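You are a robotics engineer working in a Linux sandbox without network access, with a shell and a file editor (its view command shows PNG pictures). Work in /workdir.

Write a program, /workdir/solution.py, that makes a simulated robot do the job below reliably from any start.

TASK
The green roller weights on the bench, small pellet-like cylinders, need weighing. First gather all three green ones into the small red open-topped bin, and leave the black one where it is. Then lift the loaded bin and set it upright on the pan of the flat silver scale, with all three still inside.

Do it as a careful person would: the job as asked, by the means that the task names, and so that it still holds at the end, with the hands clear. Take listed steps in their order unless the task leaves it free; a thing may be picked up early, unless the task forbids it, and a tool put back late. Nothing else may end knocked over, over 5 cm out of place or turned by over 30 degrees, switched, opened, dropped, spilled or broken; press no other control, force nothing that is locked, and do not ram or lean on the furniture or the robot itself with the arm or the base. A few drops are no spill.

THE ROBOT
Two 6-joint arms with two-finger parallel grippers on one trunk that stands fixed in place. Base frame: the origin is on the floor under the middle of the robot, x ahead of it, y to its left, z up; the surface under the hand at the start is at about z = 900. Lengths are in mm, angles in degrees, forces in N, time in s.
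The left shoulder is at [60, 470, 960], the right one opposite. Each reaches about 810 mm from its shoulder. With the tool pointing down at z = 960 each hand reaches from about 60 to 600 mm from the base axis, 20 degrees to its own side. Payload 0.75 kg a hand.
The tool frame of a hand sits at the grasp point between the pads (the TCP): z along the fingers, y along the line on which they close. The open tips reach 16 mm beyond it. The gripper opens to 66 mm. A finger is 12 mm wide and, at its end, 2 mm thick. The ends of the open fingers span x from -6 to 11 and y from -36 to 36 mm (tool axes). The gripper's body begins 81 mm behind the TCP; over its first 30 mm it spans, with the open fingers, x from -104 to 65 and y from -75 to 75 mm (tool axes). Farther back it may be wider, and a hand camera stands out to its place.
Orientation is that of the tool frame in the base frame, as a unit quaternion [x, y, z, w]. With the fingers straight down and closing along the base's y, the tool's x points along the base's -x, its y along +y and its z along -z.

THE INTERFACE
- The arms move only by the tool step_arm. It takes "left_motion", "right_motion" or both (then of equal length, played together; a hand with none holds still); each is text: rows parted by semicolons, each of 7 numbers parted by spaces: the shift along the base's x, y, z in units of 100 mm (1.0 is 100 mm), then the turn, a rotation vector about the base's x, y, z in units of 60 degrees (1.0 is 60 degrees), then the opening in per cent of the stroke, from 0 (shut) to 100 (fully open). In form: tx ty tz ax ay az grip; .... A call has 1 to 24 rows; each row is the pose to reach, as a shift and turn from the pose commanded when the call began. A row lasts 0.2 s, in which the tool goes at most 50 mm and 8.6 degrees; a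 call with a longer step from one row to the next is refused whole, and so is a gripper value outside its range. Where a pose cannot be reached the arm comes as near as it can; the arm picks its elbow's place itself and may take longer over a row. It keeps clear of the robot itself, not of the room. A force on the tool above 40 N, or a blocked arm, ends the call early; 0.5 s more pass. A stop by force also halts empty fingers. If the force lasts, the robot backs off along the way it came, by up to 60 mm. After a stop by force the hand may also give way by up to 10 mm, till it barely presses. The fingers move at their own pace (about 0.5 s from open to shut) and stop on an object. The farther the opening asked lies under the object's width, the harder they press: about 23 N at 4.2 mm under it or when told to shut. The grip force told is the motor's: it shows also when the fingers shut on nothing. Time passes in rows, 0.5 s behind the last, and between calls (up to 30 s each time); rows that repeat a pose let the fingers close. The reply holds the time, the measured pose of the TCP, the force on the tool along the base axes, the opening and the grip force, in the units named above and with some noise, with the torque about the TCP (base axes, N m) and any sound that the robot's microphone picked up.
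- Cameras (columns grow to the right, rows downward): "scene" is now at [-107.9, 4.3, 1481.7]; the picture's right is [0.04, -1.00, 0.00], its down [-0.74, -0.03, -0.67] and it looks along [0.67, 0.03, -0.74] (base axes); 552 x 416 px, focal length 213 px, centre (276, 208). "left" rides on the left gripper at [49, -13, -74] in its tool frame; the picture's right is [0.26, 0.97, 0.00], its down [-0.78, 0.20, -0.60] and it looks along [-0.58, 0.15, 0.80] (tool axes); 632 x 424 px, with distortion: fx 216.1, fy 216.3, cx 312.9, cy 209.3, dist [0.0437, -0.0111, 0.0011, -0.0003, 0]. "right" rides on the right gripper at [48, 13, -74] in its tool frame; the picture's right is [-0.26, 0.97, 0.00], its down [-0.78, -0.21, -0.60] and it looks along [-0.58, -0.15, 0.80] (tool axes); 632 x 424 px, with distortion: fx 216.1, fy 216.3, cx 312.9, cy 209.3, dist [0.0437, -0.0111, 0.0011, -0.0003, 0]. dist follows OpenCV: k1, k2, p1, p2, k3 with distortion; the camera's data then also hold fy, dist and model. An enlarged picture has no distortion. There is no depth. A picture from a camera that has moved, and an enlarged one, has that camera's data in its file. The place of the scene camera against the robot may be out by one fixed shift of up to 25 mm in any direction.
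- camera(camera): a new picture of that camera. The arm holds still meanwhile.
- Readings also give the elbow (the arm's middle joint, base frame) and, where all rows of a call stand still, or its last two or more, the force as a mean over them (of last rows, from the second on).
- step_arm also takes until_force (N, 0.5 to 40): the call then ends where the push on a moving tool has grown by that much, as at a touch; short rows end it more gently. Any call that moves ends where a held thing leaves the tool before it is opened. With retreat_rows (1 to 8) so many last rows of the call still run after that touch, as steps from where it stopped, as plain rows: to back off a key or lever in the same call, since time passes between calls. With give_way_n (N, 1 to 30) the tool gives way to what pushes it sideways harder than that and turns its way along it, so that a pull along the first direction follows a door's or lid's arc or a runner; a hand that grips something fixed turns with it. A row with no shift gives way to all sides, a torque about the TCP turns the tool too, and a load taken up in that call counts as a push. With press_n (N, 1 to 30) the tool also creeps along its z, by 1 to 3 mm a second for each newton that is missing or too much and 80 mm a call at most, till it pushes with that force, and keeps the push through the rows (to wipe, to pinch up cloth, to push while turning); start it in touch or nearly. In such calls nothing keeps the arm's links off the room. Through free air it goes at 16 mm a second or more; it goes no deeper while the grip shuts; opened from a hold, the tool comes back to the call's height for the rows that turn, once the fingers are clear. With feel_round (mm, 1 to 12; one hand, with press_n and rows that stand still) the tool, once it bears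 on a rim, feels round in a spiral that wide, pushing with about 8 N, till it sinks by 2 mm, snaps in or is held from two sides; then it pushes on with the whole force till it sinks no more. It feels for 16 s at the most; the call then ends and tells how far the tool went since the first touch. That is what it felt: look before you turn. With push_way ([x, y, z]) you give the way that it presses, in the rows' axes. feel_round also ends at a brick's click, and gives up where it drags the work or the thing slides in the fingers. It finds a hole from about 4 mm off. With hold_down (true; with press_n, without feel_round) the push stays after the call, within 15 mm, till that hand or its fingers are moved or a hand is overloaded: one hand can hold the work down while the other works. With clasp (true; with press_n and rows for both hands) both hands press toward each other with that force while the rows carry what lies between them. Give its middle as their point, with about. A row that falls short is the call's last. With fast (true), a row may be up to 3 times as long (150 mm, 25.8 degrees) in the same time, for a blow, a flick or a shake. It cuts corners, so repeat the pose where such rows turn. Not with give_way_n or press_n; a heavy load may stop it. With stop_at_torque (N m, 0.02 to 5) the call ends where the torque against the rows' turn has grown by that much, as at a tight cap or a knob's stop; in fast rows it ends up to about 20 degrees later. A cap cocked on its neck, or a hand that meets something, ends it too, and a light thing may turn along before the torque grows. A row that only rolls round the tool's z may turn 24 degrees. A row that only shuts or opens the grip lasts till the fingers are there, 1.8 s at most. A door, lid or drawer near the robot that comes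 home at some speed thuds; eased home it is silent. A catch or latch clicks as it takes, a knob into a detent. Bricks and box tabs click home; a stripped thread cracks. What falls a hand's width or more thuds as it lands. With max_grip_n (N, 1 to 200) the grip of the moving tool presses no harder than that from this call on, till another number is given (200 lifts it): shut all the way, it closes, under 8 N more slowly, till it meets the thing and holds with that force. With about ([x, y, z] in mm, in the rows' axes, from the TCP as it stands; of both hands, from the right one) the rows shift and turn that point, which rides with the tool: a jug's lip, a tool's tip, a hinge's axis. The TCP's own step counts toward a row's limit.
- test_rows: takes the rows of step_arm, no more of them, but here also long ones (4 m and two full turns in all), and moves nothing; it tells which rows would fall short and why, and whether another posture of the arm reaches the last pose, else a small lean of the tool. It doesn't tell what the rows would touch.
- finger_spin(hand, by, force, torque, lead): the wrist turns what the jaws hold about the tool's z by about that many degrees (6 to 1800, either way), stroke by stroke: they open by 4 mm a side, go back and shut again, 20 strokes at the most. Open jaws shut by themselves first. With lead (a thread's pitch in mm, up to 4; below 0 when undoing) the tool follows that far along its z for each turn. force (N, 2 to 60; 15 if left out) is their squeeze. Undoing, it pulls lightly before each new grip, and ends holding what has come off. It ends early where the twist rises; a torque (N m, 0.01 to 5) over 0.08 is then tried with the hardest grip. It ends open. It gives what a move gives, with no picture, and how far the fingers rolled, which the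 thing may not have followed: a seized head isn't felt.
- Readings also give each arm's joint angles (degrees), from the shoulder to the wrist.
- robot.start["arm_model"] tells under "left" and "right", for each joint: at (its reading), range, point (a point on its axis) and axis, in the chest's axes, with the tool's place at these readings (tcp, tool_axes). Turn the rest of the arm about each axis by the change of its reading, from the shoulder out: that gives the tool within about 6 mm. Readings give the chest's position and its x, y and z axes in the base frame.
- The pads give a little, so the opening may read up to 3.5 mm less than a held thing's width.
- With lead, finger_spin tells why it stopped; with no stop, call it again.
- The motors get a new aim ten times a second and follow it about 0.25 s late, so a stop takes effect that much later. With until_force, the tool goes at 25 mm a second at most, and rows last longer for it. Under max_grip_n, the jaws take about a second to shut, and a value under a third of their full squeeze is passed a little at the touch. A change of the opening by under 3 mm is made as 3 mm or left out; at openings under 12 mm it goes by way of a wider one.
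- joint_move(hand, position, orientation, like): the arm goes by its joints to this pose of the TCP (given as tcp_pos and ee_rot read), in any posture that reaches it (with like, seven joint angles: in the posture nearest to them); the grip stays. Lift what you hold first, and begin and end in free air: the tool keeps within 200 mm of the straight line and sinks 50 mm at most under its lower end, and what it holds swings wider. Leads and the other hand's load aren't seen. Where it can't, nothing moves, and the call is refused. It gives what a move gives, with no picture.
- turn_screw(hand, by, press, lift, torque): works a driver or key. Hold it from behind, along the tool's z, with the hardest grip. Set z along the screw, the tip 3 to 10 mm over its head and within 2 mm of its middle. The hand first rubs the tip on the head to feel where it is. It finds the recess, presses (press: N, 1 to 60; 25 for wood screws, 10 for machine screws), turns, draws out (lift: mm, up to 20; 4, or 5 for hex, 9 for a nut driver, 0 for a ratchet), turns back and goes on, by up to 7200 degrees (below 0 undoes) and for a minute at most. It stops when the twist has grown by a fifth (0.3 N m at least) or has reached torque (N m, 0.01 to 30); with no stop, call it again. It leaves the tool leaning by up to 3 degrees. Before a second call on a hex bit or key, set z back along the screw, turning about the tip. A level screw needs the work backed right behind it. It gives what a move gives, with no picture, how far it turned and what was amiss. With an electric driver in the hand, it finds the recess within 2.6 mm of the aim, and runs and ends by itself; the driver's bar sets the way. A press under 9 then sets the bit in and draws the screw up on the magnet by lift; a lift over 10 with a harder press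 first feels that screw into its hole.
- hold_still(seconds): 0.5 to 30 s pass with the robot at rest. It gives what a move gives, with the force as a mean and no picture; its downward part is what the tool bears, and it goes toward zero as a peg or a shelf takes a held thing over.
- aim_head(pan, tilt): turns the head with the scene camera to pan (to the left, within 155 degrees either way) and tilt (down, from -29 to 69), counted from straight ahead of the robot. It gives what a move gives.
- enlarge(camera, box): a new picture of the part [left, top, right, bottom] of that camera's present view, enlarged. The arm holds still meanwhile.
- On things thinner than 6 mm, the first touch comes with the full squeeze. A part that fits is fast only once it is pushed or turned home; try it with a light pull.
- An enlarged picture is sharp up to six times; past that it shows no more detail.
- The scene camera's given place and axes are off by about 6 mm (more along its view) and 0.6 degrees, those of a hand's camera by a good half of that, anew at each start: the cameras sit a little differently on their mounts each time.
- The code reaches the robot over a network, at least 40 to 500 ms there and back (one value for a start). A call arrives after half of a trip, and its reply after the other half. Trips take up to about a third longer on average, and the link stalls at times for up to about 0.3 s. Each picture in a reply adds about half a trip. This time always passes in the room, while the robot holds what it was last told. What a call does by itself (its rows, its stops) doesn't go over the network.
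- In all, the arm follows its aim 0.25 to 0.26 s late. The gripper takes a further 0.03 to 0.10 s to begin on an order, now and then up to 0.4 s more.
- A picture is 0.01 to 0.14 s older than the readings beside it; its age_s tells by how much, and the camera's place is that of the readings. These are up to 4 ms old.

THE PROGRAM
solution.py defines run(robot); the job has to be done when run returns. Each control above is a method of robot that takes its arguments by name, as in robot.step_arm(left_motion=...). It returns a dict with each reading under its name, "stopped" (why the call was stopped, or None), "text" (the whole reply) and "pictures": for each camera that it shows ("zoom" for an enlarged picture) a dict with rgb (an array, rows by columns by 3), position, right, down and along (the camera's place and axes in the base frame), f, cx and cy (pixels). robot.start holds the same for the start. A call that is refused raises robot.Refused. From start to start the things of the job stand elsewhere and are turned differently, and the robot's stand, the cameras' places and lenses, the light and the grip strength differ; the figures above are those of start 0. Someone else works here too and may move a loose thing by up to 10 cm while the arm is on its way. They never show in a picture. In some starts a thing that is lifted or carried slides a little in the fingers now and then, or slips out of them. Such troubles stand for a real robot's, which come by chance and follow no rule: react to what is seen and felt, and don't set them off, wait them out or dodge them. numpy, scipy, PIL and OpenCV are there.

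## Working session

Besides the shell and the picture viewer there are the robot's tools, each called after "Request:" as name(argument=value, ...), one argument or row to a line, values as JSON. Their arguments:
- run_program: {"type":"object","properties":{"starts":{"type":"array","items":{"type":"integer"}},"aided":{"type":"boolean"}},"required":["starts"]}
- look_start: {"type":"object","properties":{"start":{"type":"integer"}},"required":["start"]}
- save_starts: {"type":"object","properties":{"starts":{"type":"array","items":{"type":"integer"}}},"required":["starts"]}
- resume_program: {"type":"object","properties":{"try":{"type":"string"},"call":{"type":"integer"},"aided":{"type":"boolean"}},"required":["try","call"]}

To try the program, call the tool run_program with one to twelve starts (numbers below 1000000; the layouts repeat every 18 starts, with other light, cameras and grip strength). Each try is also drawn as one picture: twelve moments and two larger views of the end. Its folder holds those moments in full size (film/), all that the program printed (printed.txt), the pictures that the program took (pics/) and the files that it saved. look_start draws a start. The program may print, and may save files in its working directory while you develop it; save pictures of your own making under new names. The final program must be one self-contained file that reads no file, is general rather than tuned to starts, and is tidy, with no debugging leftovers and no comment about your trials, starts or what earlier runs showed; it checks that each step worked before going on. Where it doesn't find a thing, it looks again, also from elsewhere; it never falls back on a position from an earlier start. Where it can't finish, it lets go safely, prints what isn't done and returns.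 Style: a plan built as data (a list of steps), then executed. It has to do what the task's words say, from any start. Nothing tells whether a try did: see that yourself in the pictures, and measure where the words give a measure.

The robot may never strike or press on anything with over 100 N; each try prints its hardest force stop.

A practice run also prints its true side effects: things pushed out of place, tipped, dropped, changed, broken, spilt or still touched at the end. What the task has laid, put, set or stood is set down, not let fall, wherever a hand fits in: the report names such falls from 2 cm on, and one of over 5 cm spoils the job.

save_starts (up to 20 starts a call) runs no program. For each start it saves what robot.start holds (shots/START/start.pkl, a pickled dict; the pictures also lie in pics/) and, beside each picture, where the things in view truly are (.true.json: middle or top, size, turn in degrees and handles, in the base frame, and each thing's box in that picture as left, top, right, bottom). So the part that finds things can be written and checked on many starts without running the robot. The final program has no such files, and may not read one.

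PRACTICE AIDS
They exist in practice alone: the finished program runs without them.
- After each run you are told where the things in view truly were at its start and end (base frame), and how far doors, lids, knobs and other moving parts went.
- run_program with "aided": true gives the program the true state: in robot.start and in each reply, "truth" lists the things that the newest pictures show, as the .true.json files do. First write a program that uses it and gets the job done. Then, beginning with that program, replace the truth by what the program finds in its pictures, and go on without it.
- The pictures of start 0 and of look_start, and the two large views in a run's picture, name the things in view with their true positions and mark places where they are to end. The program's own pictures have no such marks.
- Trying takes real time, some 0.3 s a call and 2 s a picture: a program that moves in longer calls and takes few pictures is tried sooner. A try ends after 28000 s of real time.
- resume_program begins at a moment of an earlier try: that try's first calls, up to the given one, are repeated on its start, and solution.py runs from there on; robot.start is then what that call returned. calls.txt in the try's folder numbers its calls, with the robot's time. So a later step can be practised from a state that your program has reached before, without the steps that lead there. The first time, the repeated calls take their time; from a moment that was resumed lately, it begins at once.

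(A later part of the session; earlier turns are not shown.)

```bash
cd /workdir && sed -n 420,800p solution.py
```

```text
def best_roller(view, patch, taken, floor_at):
    """The roller pose that best explains a green patch, and its match."""
    spot = view.on_level(centroid(patch), floor_at(None) + ROLLER_LENGTH / 2)
    floor = floor_at(spot)
    spot = view.on_level(centroid(patch), floor + ROLLER_LENGTH / 2)
    unknown, core = view.hidden | taken, ~(view.green | view.bench | view.red | view.silver)
    body_votes = np.select([unknown, view.green, view.red, core], [0, 1, -0.3, -0.3], -1).astype(np.float32)
    bush_votes = np.select([unknown, view.brass, view.red, core], [0, 2, -0.3, 1], -1).astype(np.float32)
    postures = roller_postures(spot, floor)
    area = view.draw(ROLLER, postures[0]).sum()
    radius = int(1.8 * ROLLER_RADIUS * view.focal[0] / view.camera.to_own(spot)[2]) + 3
    x, y, width, height = cv2.boundingRect(patch.astype(np.uint8))
    left, top = max(x - 2 * radius, 0), max(y - 2 * radius, 0)
    window = np.s_[top:y + height + 2 * radius, left:x + width + 2 * radius]
    near = grown(patch[window], radius // 2)
    best = (-np.inf, None)
    for pose in postures:
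        end = np.sign(pose.to_own(view.camera.place)[2]) * ROLLER_LENGTH / 2
        stencil = np.zeros((2 * radius + 1, 2 * radius + 1), np.uint8)
        for value, part in ((1, ROLLER[0]), (2, circle(BUSH_RADIUS, end))):
            pixels = view.project(pose.to_base(part)) - view.project(pose.place) + radius
            cv2.fillConvexPoly(stencil, cv2.convexHull(np.rint(pixels * 8).astype(np.int32)), value, shift=3)
        score = sum(cv2.filter2D(votes[window], -1, (stencil == value).astype(np.float32), borderType=cv2.BORDER_CONSTANT)
                    for value, votes in ((1, body_votes), (2, bush_votes))) / max(area, np.count_nonzero(stencil))
        score = np.where(near, score - 0.08 * is_lying(pose), -np.inf)
        row, column = np.unravel_index(score.argmax(), score.shape)
        place = view.on_level((column + left, row + top), pose.place[2])
        if score.max() > best[0] and place is not None:
            best = (score.max(), Pose(place, pose.axes))
    return best[1], best[0]


def find_green_rollers(view, floor_at, in_range):
    """(pose, match) of each green roller. `floor_at` tells the height of what bears a thing at a spot."""
    found, taken = [], np.zeros(view.size, bool)
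    for patch in blobs(ndimage.binary_opening(view.green & ~view.hidden), 20):
        spots = [view.on_level(centroid(patch), floor_at(None) + step + ROLLER_LENGTH / 2) for step in (SCALE_HEIGHT, 0)]
        spot = next((spot for spot in spots if spot is not None and in_range(spot)), None)
        if spot is None:
            continue
        area = np.pi * (ROLLER_RADIUS * view.focal[0] / view.camera.to_own(spot)[2]) ** 2
        round_it = grown(patch, 6) & ~grown(patch, 3) & ~view.hidden
        plain = view.bench | view.red | view.silver | view.green | view.brass | (view.light < 0.4)
        if patch.sum() > 6 * area or np.sum(round_it & plain) < 0.6 * round_it.sum():
            continue
        for _ in range(ROLLERS_WANTED):
            rest = blobs(ndimage.binary_opening(patch & ~taken), 0.1 * area)
            if not rest:
                break
            pose, match = best_roller(view, rest[0], taken, floor_at)
            if match < 0.15 or any(np.linalg.norm(pose.place - other.place) < 15 for other, _ in found):
                break
            found.append((pose, match))
            taken |= grown(view.draw(ROLLER, pose), 2)
    return found


def find_other_rollers(view, level, in_range):
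    """Poses of rollers that are not green, known by their brass bush in a dark body."""
    found = []
    for bush in blobs(ndimage.binary_closing(view.brass & ~view.hidden, iterations=2), 12):
        x, y, width, height = cv2.boundingRect(bush.astype(np.uint8))
        top = view.on_level((x + (width - 1) / 2, y + (height - 1) / 2), level + ROLLER_LENGTH)
        if top is None or not in_range(top):
            continue
        size = max(width, height) * view.camera.to_own(top)[2] / view.focal[0]
        body = view.project(top + circle(9.5, 0))
        dark = view.sample((view.light < 0.85) & ~view.green & ~view.red & ~view.hidden, body)
        round_it = view.sample(view.bench | view.hidden, view.project(top + circle(30, -9)))
        if 8 < size < 22 and dark.mean() > 0.7 and round_it.mean() > 0.4:
            found.append(Pose(top - UP * ROLLER_LENGTH / 2))
    return found


def fit_roller(view, pose, freedom):
    """Refine a roller's place by its silhouette, whose size tells the distance."""
    body = ndimage.binary_fill_holes(view.green | view.brass) & ~view.hidden
    spin = 10 if is_lying(pose) else 0
    return view.fit([ROLLER], pose, body, (view.bench | view.silver) & ~view.hidden, [*freedom, 0, 0, spin], (8, 4, 2))


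def fit_fingertips(view, tool, opening):
    """The tool's pose as the picture shows it, and the share of each fingertip's outline that bears it out."""
    tips, fits = [[part] for part in finger_shape(opening, 30)], []

    def share(tip, pose, dark):
        points, normals = view.outline(tip, pose)
        real = points[:, 2] > TIP_Z - 29.9
        offsets = view.edges(view.project(pose.to_base(points[real])), normals[real], dark, ~dark, 3)
        return np.mean(abs(offsets) < 1.2)
    for shade in (view.light < 0.4, view.light < 0.55, view.light < 0.75, (view.light < 0.9) & ~view.bench):
        dark = shade & ~view.red
        pose = view.fit(tips, tool, dark, ~dark, [4, 4, 4, 0, 0, 0], (26, 14, 7, 3))
        fits.append((pose, min(share(tip, pose, dark) for tip in tips)))
    return max(fits, key=by_match)


# ---------------------------------------------------------------- the robot

BODY_BLOCKS = [(-24, 24, 78, -74), (16, 68, 30, -66), (-106, -10, 26, -80)]  # tool frame: x from, x to, half y, front z
ROW_SHIFT, ROW_TURN, ROW_LEAD, ROWS_PER_CALL = 30.0, 6.0, 1.2, 24
SHOULDER_PLAY, ELBOW_PLAY = 0.0042, 0.6  # degrees by which a rising joint lags; the shoulder's per mm of reach
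TRAVEL_HEIGHT = 105.0  # of the grasp point over the bench
MOST_TWIST = 115.0  # of the hand against the way its arm points
MOST_PRESS = 5.0  # by which a sinking hand that lags is sent lower at a time
STRETCHED_ELBOW = 50.0  # with less bend than this, joint friction alone can read as a blow
SPARE_REACH = 8.0  # the last of an arm's reach, where that is likely


class Link:
    """The robot's controls, with the latest readings at hand."""

    def __init__(self, robot):
        self.robot, self.readings = robot, dict(robot.start)

    def call(self, control, **arguments):
        try:
            reply = getattr(self.robot, control)(**arguments)
        except self.robot.Refused as refusal:
            raise Setback(f"{control} was refused: {refusal}") from refusal
        self.readings.update(reply)
        return reply


class Linkage:
    """An arm's kinematics: waist, shoulder and elbow (both rising as they grow) and a wrist of three joints."""

    def __init__(self, model, chest):
        shoulder, elbow, wrist = (np.array(model["point"][i], float) for i in (1, 3, 5))
        self.shoulder = shoulder + chest
        self.upper, self.fore, self.hand = np.linalg.norm([elbow - shoulder, wrist - elbow, model["tcp"] - wrist], axis=1)

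    def to_wrist(self, places, axes):
        return places - self.hand * axes[..., 2] - self.shoulder

    def pose_at(self, joints):
        upper = yawed(joints[0]) @ turn([0, -joints[1], 0])
        fore = upper @ turn([0, -joints[2], 0])
        axes = fore @ Rotation.from_euler("XYX", joints[3:], degrees=True).as_matrix() @ turn([0, 90, 0])
        return Pose(self.shoulder + self.upper * upper[:, 0] + self.fore * fore[:, 0] + self.hand * axes[:, 2], axes)

    def joints_at(self, pose):
        way = self.to_wrist(pose.place, pose.axes)
        stretch = min(np.linalg.norm(way), self.upper + self.fore - 2)
        at_shoulder, at_wrist = (np.degrees(np.arccos((a * a + stretch ** 2 - b * b) / (2 * a * stretch)))
                                 for a, b in ((self.upper, self.fore), (self.fore, self.upper)))
        slope = heading([np.hypot(*way[:2]), way[2]])
        fore = yawed(heading(way)) @ turn([0, at_wrist - slope, 0])
        wrist = Rotation.from_matrix(fore.T @ pose.axes @ turn([0, -90, 0])).as_euler("XYX", degrees=True)
        return np.r_[heading(way), slope + at_shoulder, -at_shoulder - at_wrist, wrist]


class Arm:
    """One arm. Its joints' true zeros and its camera's true seat are learnt from pictures."""

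    def __init__(self, link, side):
        self.link, self.side = link, side
        start = link.robot.start
        self.linkage = Linkage(start["arm_model"][side], start["chest position"])
        self.shoulder = self.linkage.shoulder
        self.reach = self.linkage.upper + self.linkage.fore - 18
        self.read = self._read_pose()
        self.given_seat = self.read.inverse() @ camera_of(start["pictures"][side])
        self.seat, self.seat_match = self.given_seat, 0.55
        self._learn_seat(start["pictures"][side])
        self.offsets = np.zeros(6)  # true joint angles less the read ones
        self.lead = np.zeros(6)  # how far the joints' aims run ahead to overcome friction
        self.shunned = []  # tool poses in which a step failed; another way in is preferred
        self.opening = STROKE
        self.load = None
        self.parked = False

    def _read_pose(self):
        readings = self.link.readings
        return Pose(np.array(readings[f"{self.side}_tcp_pos"], float),
                    Rotation.from_quat(readings[f"{self.side}_ee_rot"]).as_matrix())

    def _learn_seat(self, picture):
        """Find how the camera sits by the open fingertips in its picture, unless a clear picture has told it."""
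        if self.seat_match < 0.8 and self.width > 40:
            shown, match = fit_fingertips(View(picture, self.given_seat), Pose(np.zeros(3)), self.width)
            if match > self.seat_match:
                self.seat, self.seat_match = shown.inverse() @ self.given_seat, match

    @property
    def width(self):
        return float(self.link.readings[f"{self.side}_grip_width"])

    @property
    def has_roller(self):
        return 12 < self.width < 27

    @property
    def has_wall(self):
        return 0.8 < self.width < 6

    @property
    def joints(self):
        return self.linkage.joints_at(self.read)

    @property
    def pose(self):
        return self.linkage.pose_at(self.joints + self.offsets)

    def bearing(self, place):
        return heading(place - self.shoulder)

    def stretch(self, pose):
        return np.linalg.norm(self.linkage.to_wrist(pose.place, pose.axes))

    def strain(self, places, axes):
        """How awkward these tool poses are, by stretch, twist and earlier failure; infinite out of reach."""
        way = self.linkage.to_wrist(places, axes)
        stretch = np.linalg.norm(way, axis=-1)
        twist = abs(wrapped(np.degrees(np.arctan2(-axes[..., 0, 1], axes[..., 1, 1]) - np.arctan2(way[..., 1], way[..., 0]))))
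        cost = np.interp(self.reach - stretch, [0, SPARE_REACH, 30], [4.0, 1.2, 0]) + 0.015 * twist
        for pose in self.shunned:
            unlike = (apart(pose.to_own(places), 0) / 25) ** 2 + 3 * np.sum((axes - pose.axes) ** 2, axis=(-2, -1))
            cost = cost + 2.5 * np.exp(-unlike)
        return np.where((stretch <= self.reach) & (twist <= MOST_TWIST), cost, np.inf)

    def within_reach(self, pose):
        """The pose, with the fingers swung outward as far as it takes to reach it with ease."""
        sideways = yawed(self.bearing(pose.place))[:, 1]
        for swing in range(0, 40, 2):
            swung = Pose(pose.place, turn(-swing * sideways) @ pose.axes)
            if self.stretch(swung) <= self.reach - SPARE_REACH:
                break
        return swung

    def _send(self, aims, base):
        """Play these poses as rows; returns why the call was stopped, if it was."""
        grip = 100 * self.opening / STROKE
        rows = [[*(aim.place - base.place) / 100, *turn_vector(aim.axes @ base.axes.T) / 60, grip] for aim in aims]
        text = ";".join(" ".join(f"{value:.4f}" for value in row) for row in rows)
        reply = self.link.call("step_arm", **{f"{self.side}_motion": text})
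        self.read = self._read_pose()
        if reply.get("stopped"):
            self.lead = np.zeros(6)
        return reply.get("stopped")

    def _angles(self, pose):
        """Yaw, bank and pitch, wrapped so that going between two poses never winds the wrist through its stop."""
        yaw, bank, pitch = Rotation.from_matrix(pose.axes).as_euler("ZXY", degrees=True)
        bearing = self.bearing(pose.place)
        return np.array([bearing + wrapped(yaw - bearing), bank, pitch % 360])

    def between(self, start, goal, share):
        first, last = self._angles(start), self._angles(goal)
        return Pose(start.place + share * (goal.place - start.place),
                    Rotation.from_euler("ZXY", first + share * (last - first), degrees=True).as_matrix())

    def turning(self, start, goal):
        return abs(self._angles(goal) - self._angles(start)).sum()

    def _path(self, goal, pace):
        """Poses from here to the goal, a row apart, easing in and out and resting at the end."""
        start = self.pose
        count = int(1.5 * max(np.linalg.norm(goal.place - start.place) / pace, self.turning(start, goal) / ROW_TURN)) + 2
        shares = np.minimum(np.arange(count + 2) / count, 1)
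        return [self.between(start, goal, share) for share in shares ** 2 * (3 - 2 * shares)]

    def _leads(self, path, joints):
        """The lead for each row: friction keeps a rising shoulder or elbow behind its aim, a sinking one hardly."""
        leads, wanted = [self.lead], self.lead.copy()
        for row, pose in enumerate(path[1:]):
            for joint, play in ((1, SHOULDER_PLAY * apart(pose.place, self.shoulder)), (2, ELBOW_PLAY)):
                coming = joints[row:, joint] - joints[row, joint]
                coming = coming[abs(coming) > 0.15]
                if len(coming):
                    wanted[joint] = play * (coming[0] > 0)
            leads.append(leads[-1] + np.clip(wanted - leads[-1], -ROW_LEAD, ROW_LEAD))
        return np.array(leads)

    def _follow(self, path):
        joints = np.array([self.linkage.joints_at(pose) for pose in path])
        leads = self._leads(path, joints)
        aims = [self.linkage.pose_at(row) for row in joints - self.offsets + leads]
        for begin in range(0, len(aims) - 1, ROWS_PER_CALL):
            self.lead = leads[:begin + ROWS_PER_CALL + 1][-1]
            stopped = self._send(aims[begin + 1:begin + ROWS_PER_CALL + 1], aims[begin])
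            if stopped:
                return stopped
        return None

    def move(self, goal, pace=ROW_SHIFT):
        """Go in a straight line from where the hand is to the goal; after a stop at full stretch, go on more slowly."""
        self.parked = False
        for slowing in (1, 2, 3):
            stopped = self._follow(self._path(goal, pace / slowing))
            if not stopped:
                return
            if abs(self.joints[2]) > STRETCHED_ELBOW:
                break
        raise Setback(f"the {self.side} arm was stopped: {stopped}")

    def rise_by(self, height, pace=14.0):
        """Go straight up, the one way that is always free."""
        goal = self.within_reach(self.pose.shifted(height * UP))
        for _ in range(3):
            self.move(goal, pace)
            if self.pose.place[2] > goal.place[2] - 7:
                return

    def sink_to(self, goal, tolerance=2.0):
        """Go down to the goal, making up for what the joints lag, or until landed; returns how far above it the hand stays."""
        for attempt in range(4):
            before = self.pose.place[2]
            step = np.clip(before - goal.place[2], 0, MOST_PRESS if attempt else np.inf)
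            self.move(Pose(np.r_[goal.place[:2], before - step], goal.axes), 10.0)
            above = self.pose.place[2] - goal.place[2]
            if attempt and above > tolerance and before - self.pose.place[2] < 0.3 * step:
                self._send([self.read.shifted(step * UP)], self.read)
                break
            if max(above, apart(self.pose.place, goal.place)) < tolerance:
                break
        return above

    def travel(self, goal):
        self.move(self.within_reach(goal))
        if np.linalg.norm(self.pose.place - goal.place) > 40:
            raise Setback(f"the {self.side} hand did not get where it was sent")

    def set_fingers(self, opening):
        self.opening = opening
        if all(self._send([self.read] * 2, self.read) for _ in range(2)):
            raise Setback(f"the {self.side} fingers were stopped")

    def park(self, level):
        """Wait high up in front of the own shoulder, out of the scene camera's view of the work."""
        if not self.parked and self.load is None:
            self.opening = STROKE
            place = np.array([self.shoulder[0] + 220, 0.8 * self.shoulder[1], level + 240])
            self.travel(Pose(place, tool_axes(self.bearing(place), 0)))
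            self.parked = True

    def look(self):
        """A picture of the hand's camera, with the fingers and a held roller masked out."""
        picture = self.link.call("camera", camera=self.side)["pictures"][self.side]
        self.read = camera_of(picture) @ self.given_seat.inverse()
        self._learn_seat(picture)
        view = View(picture, self.pose @ self.seat)
        view.hide(finger_shape(self.width, 80), self.pose, 4)
        if self.load is not None and self.load.shape is ROLLER:
            view.hide(ROLLER, self.pose @ self.load.hold, 10)
        return view

    def shape(self):
        """Generous convex parts round the forearm and the hand, in the tool frame."""
        corners = np.array(list(itertools.product((-1, 1), repeat=3)), float)
        elbow, wrist = self.pose.to_own(self.link.readings[f"{self.side}_elbow"]), -self.linkage.hand * UP
        blocks = [np.array(list(itertools.product((x0, x1), (-half, half), (z, z - 60))), float)
                  for x0, x1, half, z in BODY_BLOCKS]
        links = [np.r_[a + 40 * corners, wrist + 40 * corners] for a in (elbow, -110 * UP)]
        return finger_shape(self.width, 90) + blocks + links


def levelled(pose, z=None):
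    return Pose(np.r_[pose.place[:2], pose.place[2] if z is None else z], yawed(heading(pose.axes[:, 0])))


def calibrate(arms, sightings, level):
    """Learn the joints' true zeros from (arm, read joints, pose in the tool frame) of one level thing; returns its pose."""
    last = sightings[-1][0].pose @ sightings[-1][2]

    def unpack(values):
        offsets = dict(zip(arms, values[4:].reshape(-1, 6) * [1.2, 0.8, 1.2, 3, 2.5, 3]))
        return offsets, levelled(last, level).nudged(np.r_[values[:3] * [50, 50, 3], 0, 0, 20 * values[3]])

    def misfit(values):
        offsets, thing = unpack(values)
        seen = [arm.linkage.pose_at(joints + offsets[arm]) @ own for arm, joints, own in sightings]
        gaps = np.ravel([np.r_[(s.place - thing.place) / 1.5, turn_vector(s.axes @ thing.axes.T)] for s in seen])
        return np.r_[np.sign(gaps) * np.sqrt(4 * np.log1p(gaps ** 2 / 4)), values]
    offsets, thing = unpack(least_squares(misfit, np.zeros(4 + 6 * len(arms)), max_nfev=30).x)
    for arm in arms:
        arm.offsets = offsets[arm]
    return thing
```

```bash
cd /workdir && sed -n 800,1220p solution.py
```

```text
class Head:
    """The scene camera. `shift` is what it takes to bring its pictures into line with the hands."""

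    def __init__(self, link):
        self.link, self.shift, self.pan, self.wide = link, np.zeros(3), None, None

    def aim(self, pan):
        if pan != self.pan:
            self.link.call("aim_head", pan=pan, tilt=45)
            picture = self.link.call("camera", camera="scene")["pictures"]["scene"]
            self.pan, self.wide = pan, View(picture, camera_of(picture))

    def zoom(self, spot, half_width):
        """An enlarged picture that reaches this far to each side of a spot."""
        height, width = self.wide.size
        spot = spot - self.shift
        half = min(half_width * self.wide.focal[0] / self.wide.camera.to_own(spot)[2], width / 2) * np.array([1, height / width])
        middle = np.clip(self.wide.project(spot), half, [width, height] - half)
        box = [int(round(value)) for value in (*(middle - half), *(middle + half))]
        picture = self.link.call("enlarge", camera="scene", box=box)["pictures"]["zoom"]
        return View(picture, camera_of(picture).shifted(self.shift))


# ---------------------------------------------------------------- the bench and what fits on it

MAP_CELL = 4.0
MAP_XS, MAP_YS = np.arange(180, 860, MAP_CELL), np.arange(-640, 640, MAP_CELL)
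RELEASE_OPENING, WALL_OPENING = 31.0, 25.0
WALL_DEPTHS = (38.0, 33.0, 28.0, 25.0, 22.0)  # of the fingertips under the bin's rim
BIN_LIFT = 45.0  # of the carried bin over the bench
SHORT_OF_FLOOR = (7.0, 14.0)  # where the fingers do not fit down to the bin's floor, they let go this far above it


@dataclass(frozen=True, eq=False)
class Load:
    """What a hand holds: its shape, where it was taken from, and its pose in the tool frame then and now."""
    shape: list
    origin: Pose
    first_hold: Pose
    hold: Pose

    def lowest(self, tool):
        return (tool @ self.hold).to_base(np.concatenate(self.shape))[:, 2].min()

    def tool_at(self, goal):
        """The tool pose that sets it down at the goal; a swing about the pads comes out as it lands."""
        axes = goal.axes @ self.first_hold.axes.T
        return Pose(goal.to_base(self.hold.to_own(PAD)) - axes @ PAD, axes)


@dataclass(frozen=True, eq=False)
class Layout:
    """Where things stand. `stowed` counts in the bin's frame; `room` is the distance to the nearest thing or edge."""
    level: float
    bin: Pose
    scale: Pose
    loose: tuple = ()
    stowed: tuple = ()
    others: tuple = ()
    room: np.ndarray = None

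    def shifted(self, shift):
        return replace(self, level=self.level + shift[2], bin=self.bin.shifted(shift), scale=self.scale.shifted(shift),
                       loose=tuple(r.shifted(shift) for r in self.loose),
                       others=tuple(r.shifted(shift) for r in self.others))

    def without(self, roller):
        return replace(self, loose=tuple(r for r in self.loose if apart(r.place, roller.place) > 15))

    @property
    def pan(self):
        return self.scale @ Pose(np.array([PAN_OFFSET, 0, 0]))

    def in_bin(self, spot):
        return bool(np.all(abs(self.bin.to_own(spot)[:2]) < [BIN_HALF_WIDTH, BIN_HALF_DEPTH]))

    def bin_between(self, a, b):
        half = np.array([BIN_HALF_WIDTH, BIN_HALF_DEPTH, BIN_HEIGHT / 2])
        return bool(np.all(abs(self.bin.to_own(np.linspace(a, b, 20)) - half * UP) < half, axis=1).any())

    def floor_at(self, spot):
        if spot is None:
            return self.level
        if self.in_bin(spot):
            return self.bin.place[2] + BIN_WALL
        return self.scale.place[2] if is_over(self.scale, spot) else self.level

    def room_at(self, spots):
        cells = [(spots[..., 0] - MAP_XS[0]) / MAP_CELL, (spots[..., 1] - MAP_YS[0]) / MAP_CELL]
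        return ndimage.map_coordinates(self.room, cells, order=1)

    def obstacles(self, near, radius):
        """Points on everything that stands within the radius of a spot."""
        rollers = self.loose + self.others + tuple(self.bin @ r for r in self.stowed)
        points = np.concatenate([self.bin.to_base(BIN_POINTS), self.scale.to_base(SCALE_POINTS)]
                                + [r.to_base(ROLLER_POINTS) for r in rollers])
        return np.r_[points[apart(points, near) < radius], [near - 1000 * UP]]


def by_cost(option):
    return option[0]


def nearest_first(arms, spot):
    return sorted(arms, key=lambda arm: apart(arm.shoulder, spot))


def bin_points():
    """Points along the middle of the bin's walls: on the rim and at two lower heights."""
    x, y = BIN_HALF_WIDTH - BIN_WALL / 2, BIN_HALF_DEPTH - BIN_WALL / 2
    side = [(np.clip(a, -y, y), z) for a, z in BIN_SIDE if z > 0]
    rim = [(-x, a, z) for a, z in side] + [(x, a, z) for a, z in side[::-1]] + [(-x, *side[0])]
    rings = [[(-x, -y, z), (x, -y, z), (x, y, z), (-x, y, z), (-x, -y, z)] for z in (10, 24)]
    return np.concatenate([along_path(rim, 4)] + [along_path(ring, 7) for ring in rings])


BIN_POINTS = bin_points()
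SCALE_POINTS = grid(np.linspace(-1, 1, 28) * SCALE_HALF_LENGTH, np.linspace(-1, 1, 22) * SCALE_HALF_WIDTH, 0)
ROLLER_POINTS = np.concatenate([circle(ROLLER_RADIUS, z, 12) for z in (-ROLLER_LENGTH / 2, 0, ROLLER_LENGTH / 2)])


def hand_gap(points, opening, held=None):
    """The least distance from points (tool frame, last but one axis) to the hand and its way in along its z."""
    x, y, z = np.moveaxis(points, -1, 0)
    behind, outward = TIP_Z - z, abs(y) - opening / 2
    flare = np.clip(behind, 0, FINGER_LENGTH)
    gap = np.maximum.reduce([-behind, x - face(FINGER_NEAR, flare), face(FINGER_FAR, flare) - x,
                             -outward, 0.92 * (outward - face(FINGER_OUTER, flare))])
    for x0, x1, half, front in BODY_BLOCKS:
        gap = np.minimum(gap, np.maximum.reduce([x0 - x, x - x1, abs(y) - half, z - front]))
    if held is not None:
        gap = np.minimum(gap, np.sqrt((x - held[0]) ** 2 + y ** 2 + np.maximum(z - held[2], 0) ** 2) - ROLLER_RADIUS - 0.5)
    return gap.min(axis=-1) - BIN_WALL / 2


def roller_grip(roller, axes):
    """The tool pose with these axes whose pads take the roller a little above its middle."""
    return Pose(roller.place + 2 * UP - axes @ PAD, axes)


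def plan_pick(arm, layout, roller, liked_tilt=15):
    """(merit, tool axes, opening) of the best grip on a roller; the layout must not hold that roller."""
    bearing = arm.bearing(roller.place)
    if is_lying(roller):
        yaws = [heading(roller.axes[:, 2]) + quarter for quarter in (0, 90, 180, 270)]
    else:
        yaws = bearing + np.arange(-105, 106, 15)
    points = layout.obstacles(roller.place, 150)
    if is_over(layout.scale, roller.place):
        points = points[abs(points[:, 2] - layout.scale.place[2]) > 0.01]
    best = (-np.inf, None, None)
    for yaw, tilt, opening in itertools.product(yaws, range(-20, 46, 5), (46.0, 37.0)):
        grip = roller_grip(roller, tool_axes(yaw, tilt))
        strain = max(arm.strain(pose.place, pose.axes) for pose in (grip, grip.backed_off(45)))
        if np.isfinite(strain):
            gap = hand_gap(grip.to_own(points), opening)
            unseen = layout.bin_between(roller.place, grip.backed_off(24).to_base(arm.seat.place))
            merit = (min(gap, 10) + min(gap - 3, 0) - strain - 2 * unseen - 0.06 * abs(tilt - liked_tilt)
                     - 0.25 * max(tilt - 25, -tilt, 0) - 0.15 * (46 - opening))
            if merit > best[0]:
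                best = (merit, grip.axes, opening)
    return best


def is_blocked(arms, layout, roller):
    """Whether the bin keeps both hands from a roller."""
    around = layout.without(roller)
    cleared = replace(around, bin=around.bin.shifted(-1000 * UP))
    merit, free_merit = (max(plan_pick(arm, case, roller)[0] for arm in arms) for case in (around, cleared))
    return merit < min(0, free_merit - 4)


def settings(arm, hold, spots, yaws, points):
    """For spots on a floor: the merit and tool pose of the best way to set the held roller down on each."""
    merits = np.full(len(spots), -np.inf)
    places, turns = np.zeros((len(spots), 3)), np.zeros((len(spots), 3, 3))
    for yaw, tilt in itertools.product(yaws, range(-10, 41, 5)):
        axes = tool_axes(yaw, tilt)
        lean = Pose(np.zeros(3), axes @ hold.axes).lean
        askew = min(lean, 90 - lean)
        if askew > 22:
            continue
        height = ROLLER_LENGTH / 2 * np.cos(np.radians(lean)) + ROLLER_RADIUS * np.sin(np.radians(lean))
        tools = spots + height * UP - axes @ hold.place
        strain = np.maximum(arm.strain(tools, axes), arm.strain(tools - 45 * axes[:, 2], axes))
        reachable = np.flatnonzero(np.isfinite(strain))
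        own = (points @ axes).astype(np.float32)[None] - (tools[reachable] @ axes).astype(np.float32)[:, None]
        merit = np.minimum(hand_gap(own, RELEASE_OPENING, hold.place), 8) - strain[reachable] - 0.08 * askew
        better = reachable[merit > merits[reachable]]
        merits[reachable] = np.maximum(merits[reachable], merit)
        places[better], turns[better] = tools[better], axes
    return merits, [Pose(place, axes) for place, axes in zip(places, turns)]


def plan_slot(arm, layout, hold):
    """(merit, tool pose) for setting the held roller into the bin so that room stays for those to come."""
    spots = layout.bin.to_base(grid(np.arange(-32, 33, 4), np.arange(-34, 35, 4), BIN_WALL))
    bearing, square = arm.bearing(layout.bin.place), heading(layout.bin.axes[:, 0])
    yaws = [yaw for yaw in square + np.arange(0, 360, 15) if abs(wrapped(yaw - bearing)) < 100]
    points = np.concatenate([layout.bin.to_base(BIN_POINTS)] + [(layout.bin @ r).to_base(ROLLER_POINTS) for r in layout.stowed])
    merits, tools = settings(arm, hold, spots, yaws, points)
    for height in SHORT_OF_FLOOR:
        raised, raised_tools = settings(arm, hold, spots + height * UP, yaws, points)
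        raised = np.minimum(raised, 2) - 0.1 * height
        tools = [b if better else a for a, b, better in zip(tools, raised_tools, raised > merits)]
        merits = np.maximum(merits, raised)
    order = np.argsort(-merits)[:170]
    spaced = apart(spots[order, None], spots[None, order]) >= 2 * ROLLER_RADIUS + 5
    sets = np.arange(len(order))[:, None]
    for _ in range(ROLLERS_WANTED - len(layout.stowed) - 1):
        rows, added = np.nonzero(spaced[sets].all(axis=1) & (np.arange(len(order)) > sets[:, -1:]))
        if len(rows):
            sets = np.c_[sets[rows], added]
    values = merits[order[sets]]
    worth = values.min(axis=1) + 0.2 * values.mean(axis=1)
    chosen = order[sets[worth.argmax()]]
    first = max(chosen, key=lambda i: apart(spots[i], arm.shoulder))
    if not np.isfinite(merits[first]):
        first = order[0]
    return merits[first], tools[first]


def hold_with(axes):
    """A standing roller's pose in the tool frame when it is gripped with these tool axes."""
    roller = Pose(np.zeros(3))
    return roller_grip(roller, axes).inverse() @ roller


def plan_setting(arm, layout, spot, hold):
    """(merit, tool pose) for setting the held roller down on a spot of the bench."""
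    yaws = arm.bearing(spot) + np.arange(-80, 81, 20)
    merits, tools = settings(arm, hold, spot[None], yaws, layout.obstacles(spot, 150))
    return merits[0], tools[0]


def open_spot(giver, taker, layout, near, hold):
    """A spot on open bench where the giver can leave a roller and the taker can pick it up, or None."""
    spots = grid(MAP_XS[::3], MAP_YS[::3], layout.level)
    room = np.minimum.reduce([layout.room_at(spots), apart(spots, layout.bin.place) - 65]
                             + [apart(spots, r.place) - ROLLER_RADIUS for r in layout.loose])
    far = np.maximum(apart(spots, giver.shoulder) - 20, apart(spots, taker.shoulder))
    cost = np.where(room > 30, np.maximum(far, 570) + 0.1 * apart(spots, near) - 1.5 * np.minimum(room, 70), np.inf)
    best = (0.0, None)
    for i in np.argsort(cost)[:60:3]:
        if np.isfinite(cost[i]):
            merit = min(plan_setting(giver, layout, spots[i], hold)[0], plan_pick(taker, layout, standing(spots[i]))[0])
            if merit > best[0] + 0.5:
                best = (merit, spots[i])
    return best[1]


def wall_gap(points):
    """The least distance from points in the tool frame to fingers that come in and shut on the wall between them."""
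    x, y, z = points.T
    swept = np.where(abs(y) > BIN_WALL, np.maximum(abs(y), WALL_OPENING / 2), 0)
    return hand_gap(np.c_[x, swept, z], WALL_OPENING)


def wall_grips(layout):
    """Tool poses in the bin's frame that pinch one of its three high walls as far down as there is room, and their costs."""
    x, y = BIN_HALF_WIDTH - BIN_WALL / 2, BIN_HALF_DEPTH - BIN_WALL / 2
    points = layout.bin.to_own(layout.obstacles(layout.bin.place, 190))
    grips, costs = [], []
    for (middle, along), way, offset, tilt in itertools.product(
            (((0, y), 0), ((-x, 4), 90), ((x, 4), 90)), (0, 180), (-14, 0, 14), range(0, 46, 5)):
        axes, options = tool_axes(along + way, tilt), []
        for depth in WALL_DEPTHS:
            grip = Pose(np.r_[middle, BIN_HEIGHT - depth] + yawed(along + way)[:, 0] * offset - axes @ TIP, axes)
            gap = wall_gap(grip.to_own(points))
            options.append((0.1 * (WALL_DEPTHS[0] - depth) + 0.6 * max(4 - gap, 0) if gap > 0 else np.inf, grip))
        cost, grip = min(options, key=by_cost)
        grips.append(grip)
        costs.append(cost + 0.04 * tilt + 0.1 * max(tilt - 30, 0) + 0.06 * abs(offset))
    return grips, np.array(costs)


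def grip_strains(arm, bins, grips):
    """The arm's strain for each bin pose (rows) and grip (columns), both standing and lifted."""
    bin_places, bin_axes = np.array([b.place for b in bins]), np.array([b.axes for b in bins])
    axes = bin_axes[:, None] @ np.array([g.axes for g in grips])[None]
    places = bin_places[:, None] + np.einsum("bij,gj->bgi", bin_axes, np.array([g.place for g in grips]))
    return np.maximum(arm.strain(places, axes), arm.strain(places + BIN_LIFT * UP, axes))


def pan_poses(layout):
    """Bin poses on the middle of the pan, and the cost of each for not being square with the scale."""
    yaws = np.arange(0, 360, 10)
    return [layout.pan @ Pose(np.zeros(3), yawed(yaw)) for yaw in yaws], 0.06 * abs(wrapped(yaws, 90))


def open_poses(layout):
    """Bin poses on open bench."""
    spots = grid(MAP_XS[::3], MAP_YS[::3], layout.level)
    for roller in layout.loose:
        spots = spots[apart(spots, roller.place) > 105]
    spots = spots[(layout.room_at(spots) > BIN_HALF_WIDTH + 14) & (apart(spots, layout.bin.place) < 260)]
    footprint = BIN_POINTS[BIN_POINTS[:, 2] == 10]
    poses = []
    for yaw in range(0, 360, 15):
        clear = layout.room_at(spots[:, None] + footprint @ yawed(yaw).T).min(axis=1, initial=np.inf) > 16
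        poses += [Pose(spot, yawed(yaw)) for spot in spots[clear]]
    return poses


def turning_costs(start, goals):
    return np.array([0.008 * abs(wrapped(heading(goal.axes[:, 0]) - heading(start.axes[:, 0]))) for goal in goals])


def carry_costs(arm, start, goals, grips, own_costs):
    """The cost of carrying the bin from its start to each goal (rows) with each grip (columns)."""
    strains = grip_strains(arm, [start], grips) + grip_strains(arm, goals, grips)
    return strains + own_costs + turning_costs(start, goals)[:, None]


def plan_grip(arm, layout, goal):
    """(cost, grip) of the arm's best way to take the bin to the goal, or to the pan if that is None."""
    grips, own_costs = wall_grips(layout)
    goals, goal_costs = pan_poses(layout) if goal is None else ([goal], np.zeros(1))
    costs = (carry_costs(arm, layout.bin, goals, grips, own_costs) + goal_costs[:, None]).min(axis=0)
    return costs.min(), grips[costs.argmin()]


def plan_carries(arms, layout):
    """(arm, goal) of each carry that brings the bin onto the pan (goal None): one, or a relay of two."""
    options = [(plan_grip(arm, layout, None)[0], [(arm, None)]) for arm in arms]
    stops = open_poses(layout) if not any(np.isfinite(cost) for cost, _ in options) else []
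    for giver, taker in itertools.permutations(arms) if stops else ():
        (grips, own_costs), (pans, pan_costs) = wall_grips(layout), pan_poses(layout)
        on_pan = (grip_strains(taker, pans, grips) + pan_costs[:, None]).min(axis=0)
        first = carry_costs(giver, layout.bin, stops, grips, own_costs).min(axis=1)
        second = (grip_strains(taker, stops, grips) + own_costs + on_pan).min(axis=1)
        totals = first + 2 * second
        options.append((totals.min(), [(giver, stops[totals.argmin()]), (taker, None)]))
    cost, carries = min(options, key=by_cost)
    return carries if np.isfinite(cost) else []


def plan_fetch(arms, layout, least_gain):
    """(arm, goal) of a carry that brings the bin well within reach, clear of the way in to far rollers; or none."""
    ways = [(roller, nearest_first(arms, roller.place)[0]) for roller in layout.loose]
    lanes = tuple(roller.shifted(-90 * yawed(arm.bearing(roller.place))[:, 0])
                  for roller, arm in ways if apart(roller.place, arm.shoulder) > 600)
    (grips, own_costs), stops = wall_grips(layout), open_poses(replace(layout, loose=layout.loose + lanes))
    places, best = np.array([stop.place for stop in stops]), (np.inf, [])
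    for arm in arms if stops else ():
        far = np.maximum(apart(places, arm.shoulder), 560)
        costs = carry_costs(arm, layout.bin, stops, grips, own_costs).min(axis=1)
        costs += 0.1 * far + 0.03 * apart(places, layout.pan.place)
        costs[far > apart(layout.bin.place, arm.shoulder) - least_gain] = np.inf
        if costs.min() < best[0]:
            best = (costs.min(), [(arm, stops[costs.argmin()])])
    return best[1]


def plan_pan_pose(arm, layout):
    """The pose on the pan to which the arm best brings the bin that it holds."""
    pans, pan_costs = pan_poses(layout)
    grip = arm.load.tool_at(Pose(np.zeros(3)))
    costs = grip_strains(arm, pans, [grip])[:, 0] + pan_costs + turning_costs(arm.load.origin, pans)
    return pans[costs.argmin()] if np.isfinite(costs.min()) else None


def viewpoint(arm, spot, level, twist=0.0, least_tilt=0):
    """A tool pose from which the hand's camera sees a spot clear of the fingers, as steeply as reach allows; or None."""
    for distance, tilt in itertools.product((135, 190, 250), range(least_tilt, 51, 5)):
        axes = tool_axes(arm.bearing(spot) + twist, tilt)
        pose = Pose(spot - axes @ [12, 0, distance], axes)
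        pose = pose.backed_off(max(0.0, level + TRAVEL_HEIGHT + 15 - pose.place[2]) / np.cos(np.radians(tilt)))
        if np.isfinite(arm.strain(pose.place, axes)):
            return pose
    return None


def standoff(arm, pose, level):
    """The pose drawn back along its fingers up to travel height."""
    return arm.within_reach(pose.backed_off(max(0.0, level + TRAVEL_HEIGHT - pose.place[2]) / -pose.axes[2, 2]))


# ---------------------------------------------------------------- looking

PAN_TOLERANCE = 12.0
BENCH_FRONT = 28.0  # the bench's front face, which looks like so much more of its top


def on_bench(spot):
    return MAP_XS[0] < spot[0] < 760 and abs(spot[1]) < MAP_YS[-1]


def merged(known, more, least_gap=17.0):
    """The known rollers, and those of the others that are not among them."""
    for roller in more:
        if all(apart(roller.place, other.place) > least_gap for other in known):
            known += (roller,)
    return known


def free_room(tiles, layout):
    """For each cell of the map, the distance to the bench's edge or to any thing but the bin and the green rollers."""
    cells = grid(MAP_XS, MAP_YS, layout.level)
    free = np.all(abs(layout.bin.to_own(cells)[:, :2]) < [BIN_HALF_WIDTH + 6, BIN_HALF_DEPTH + 6], axis=1)
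    for roller in layout.loose:
        free |= apart(cells, roller.place) < 30
    free = free.reshape(len(MAP_XS), -1)
    for tile in tiles:
        free |= top_view(tile, tile.bench, MAP_XS, MAP_YS, layout.level)
    free = blobs(ndimage.binary_opening(free, iterations=2), 0)[0]
    free &= MAP_CELL * np.cumsum(free, axis=0) > BENCH_FRONT
    return MAP_CELL * ndimage.distance_transform_edt(np.pad(free, 1))[1:-1, 1:-1]


class Watch:
    """Keeps the layout up to date through the three cameras."""

    def __init__(self, head, arms):
        self.head, self.arms = head, arms
        self.level, self.layout, self.calibrated = NOMINAL_BENCH, None, False
        self.scale_shift = np.zeros(3)  # from where the scene camera shows the scale to where a hand finds it

    def clear_way(self, worker=None):
```

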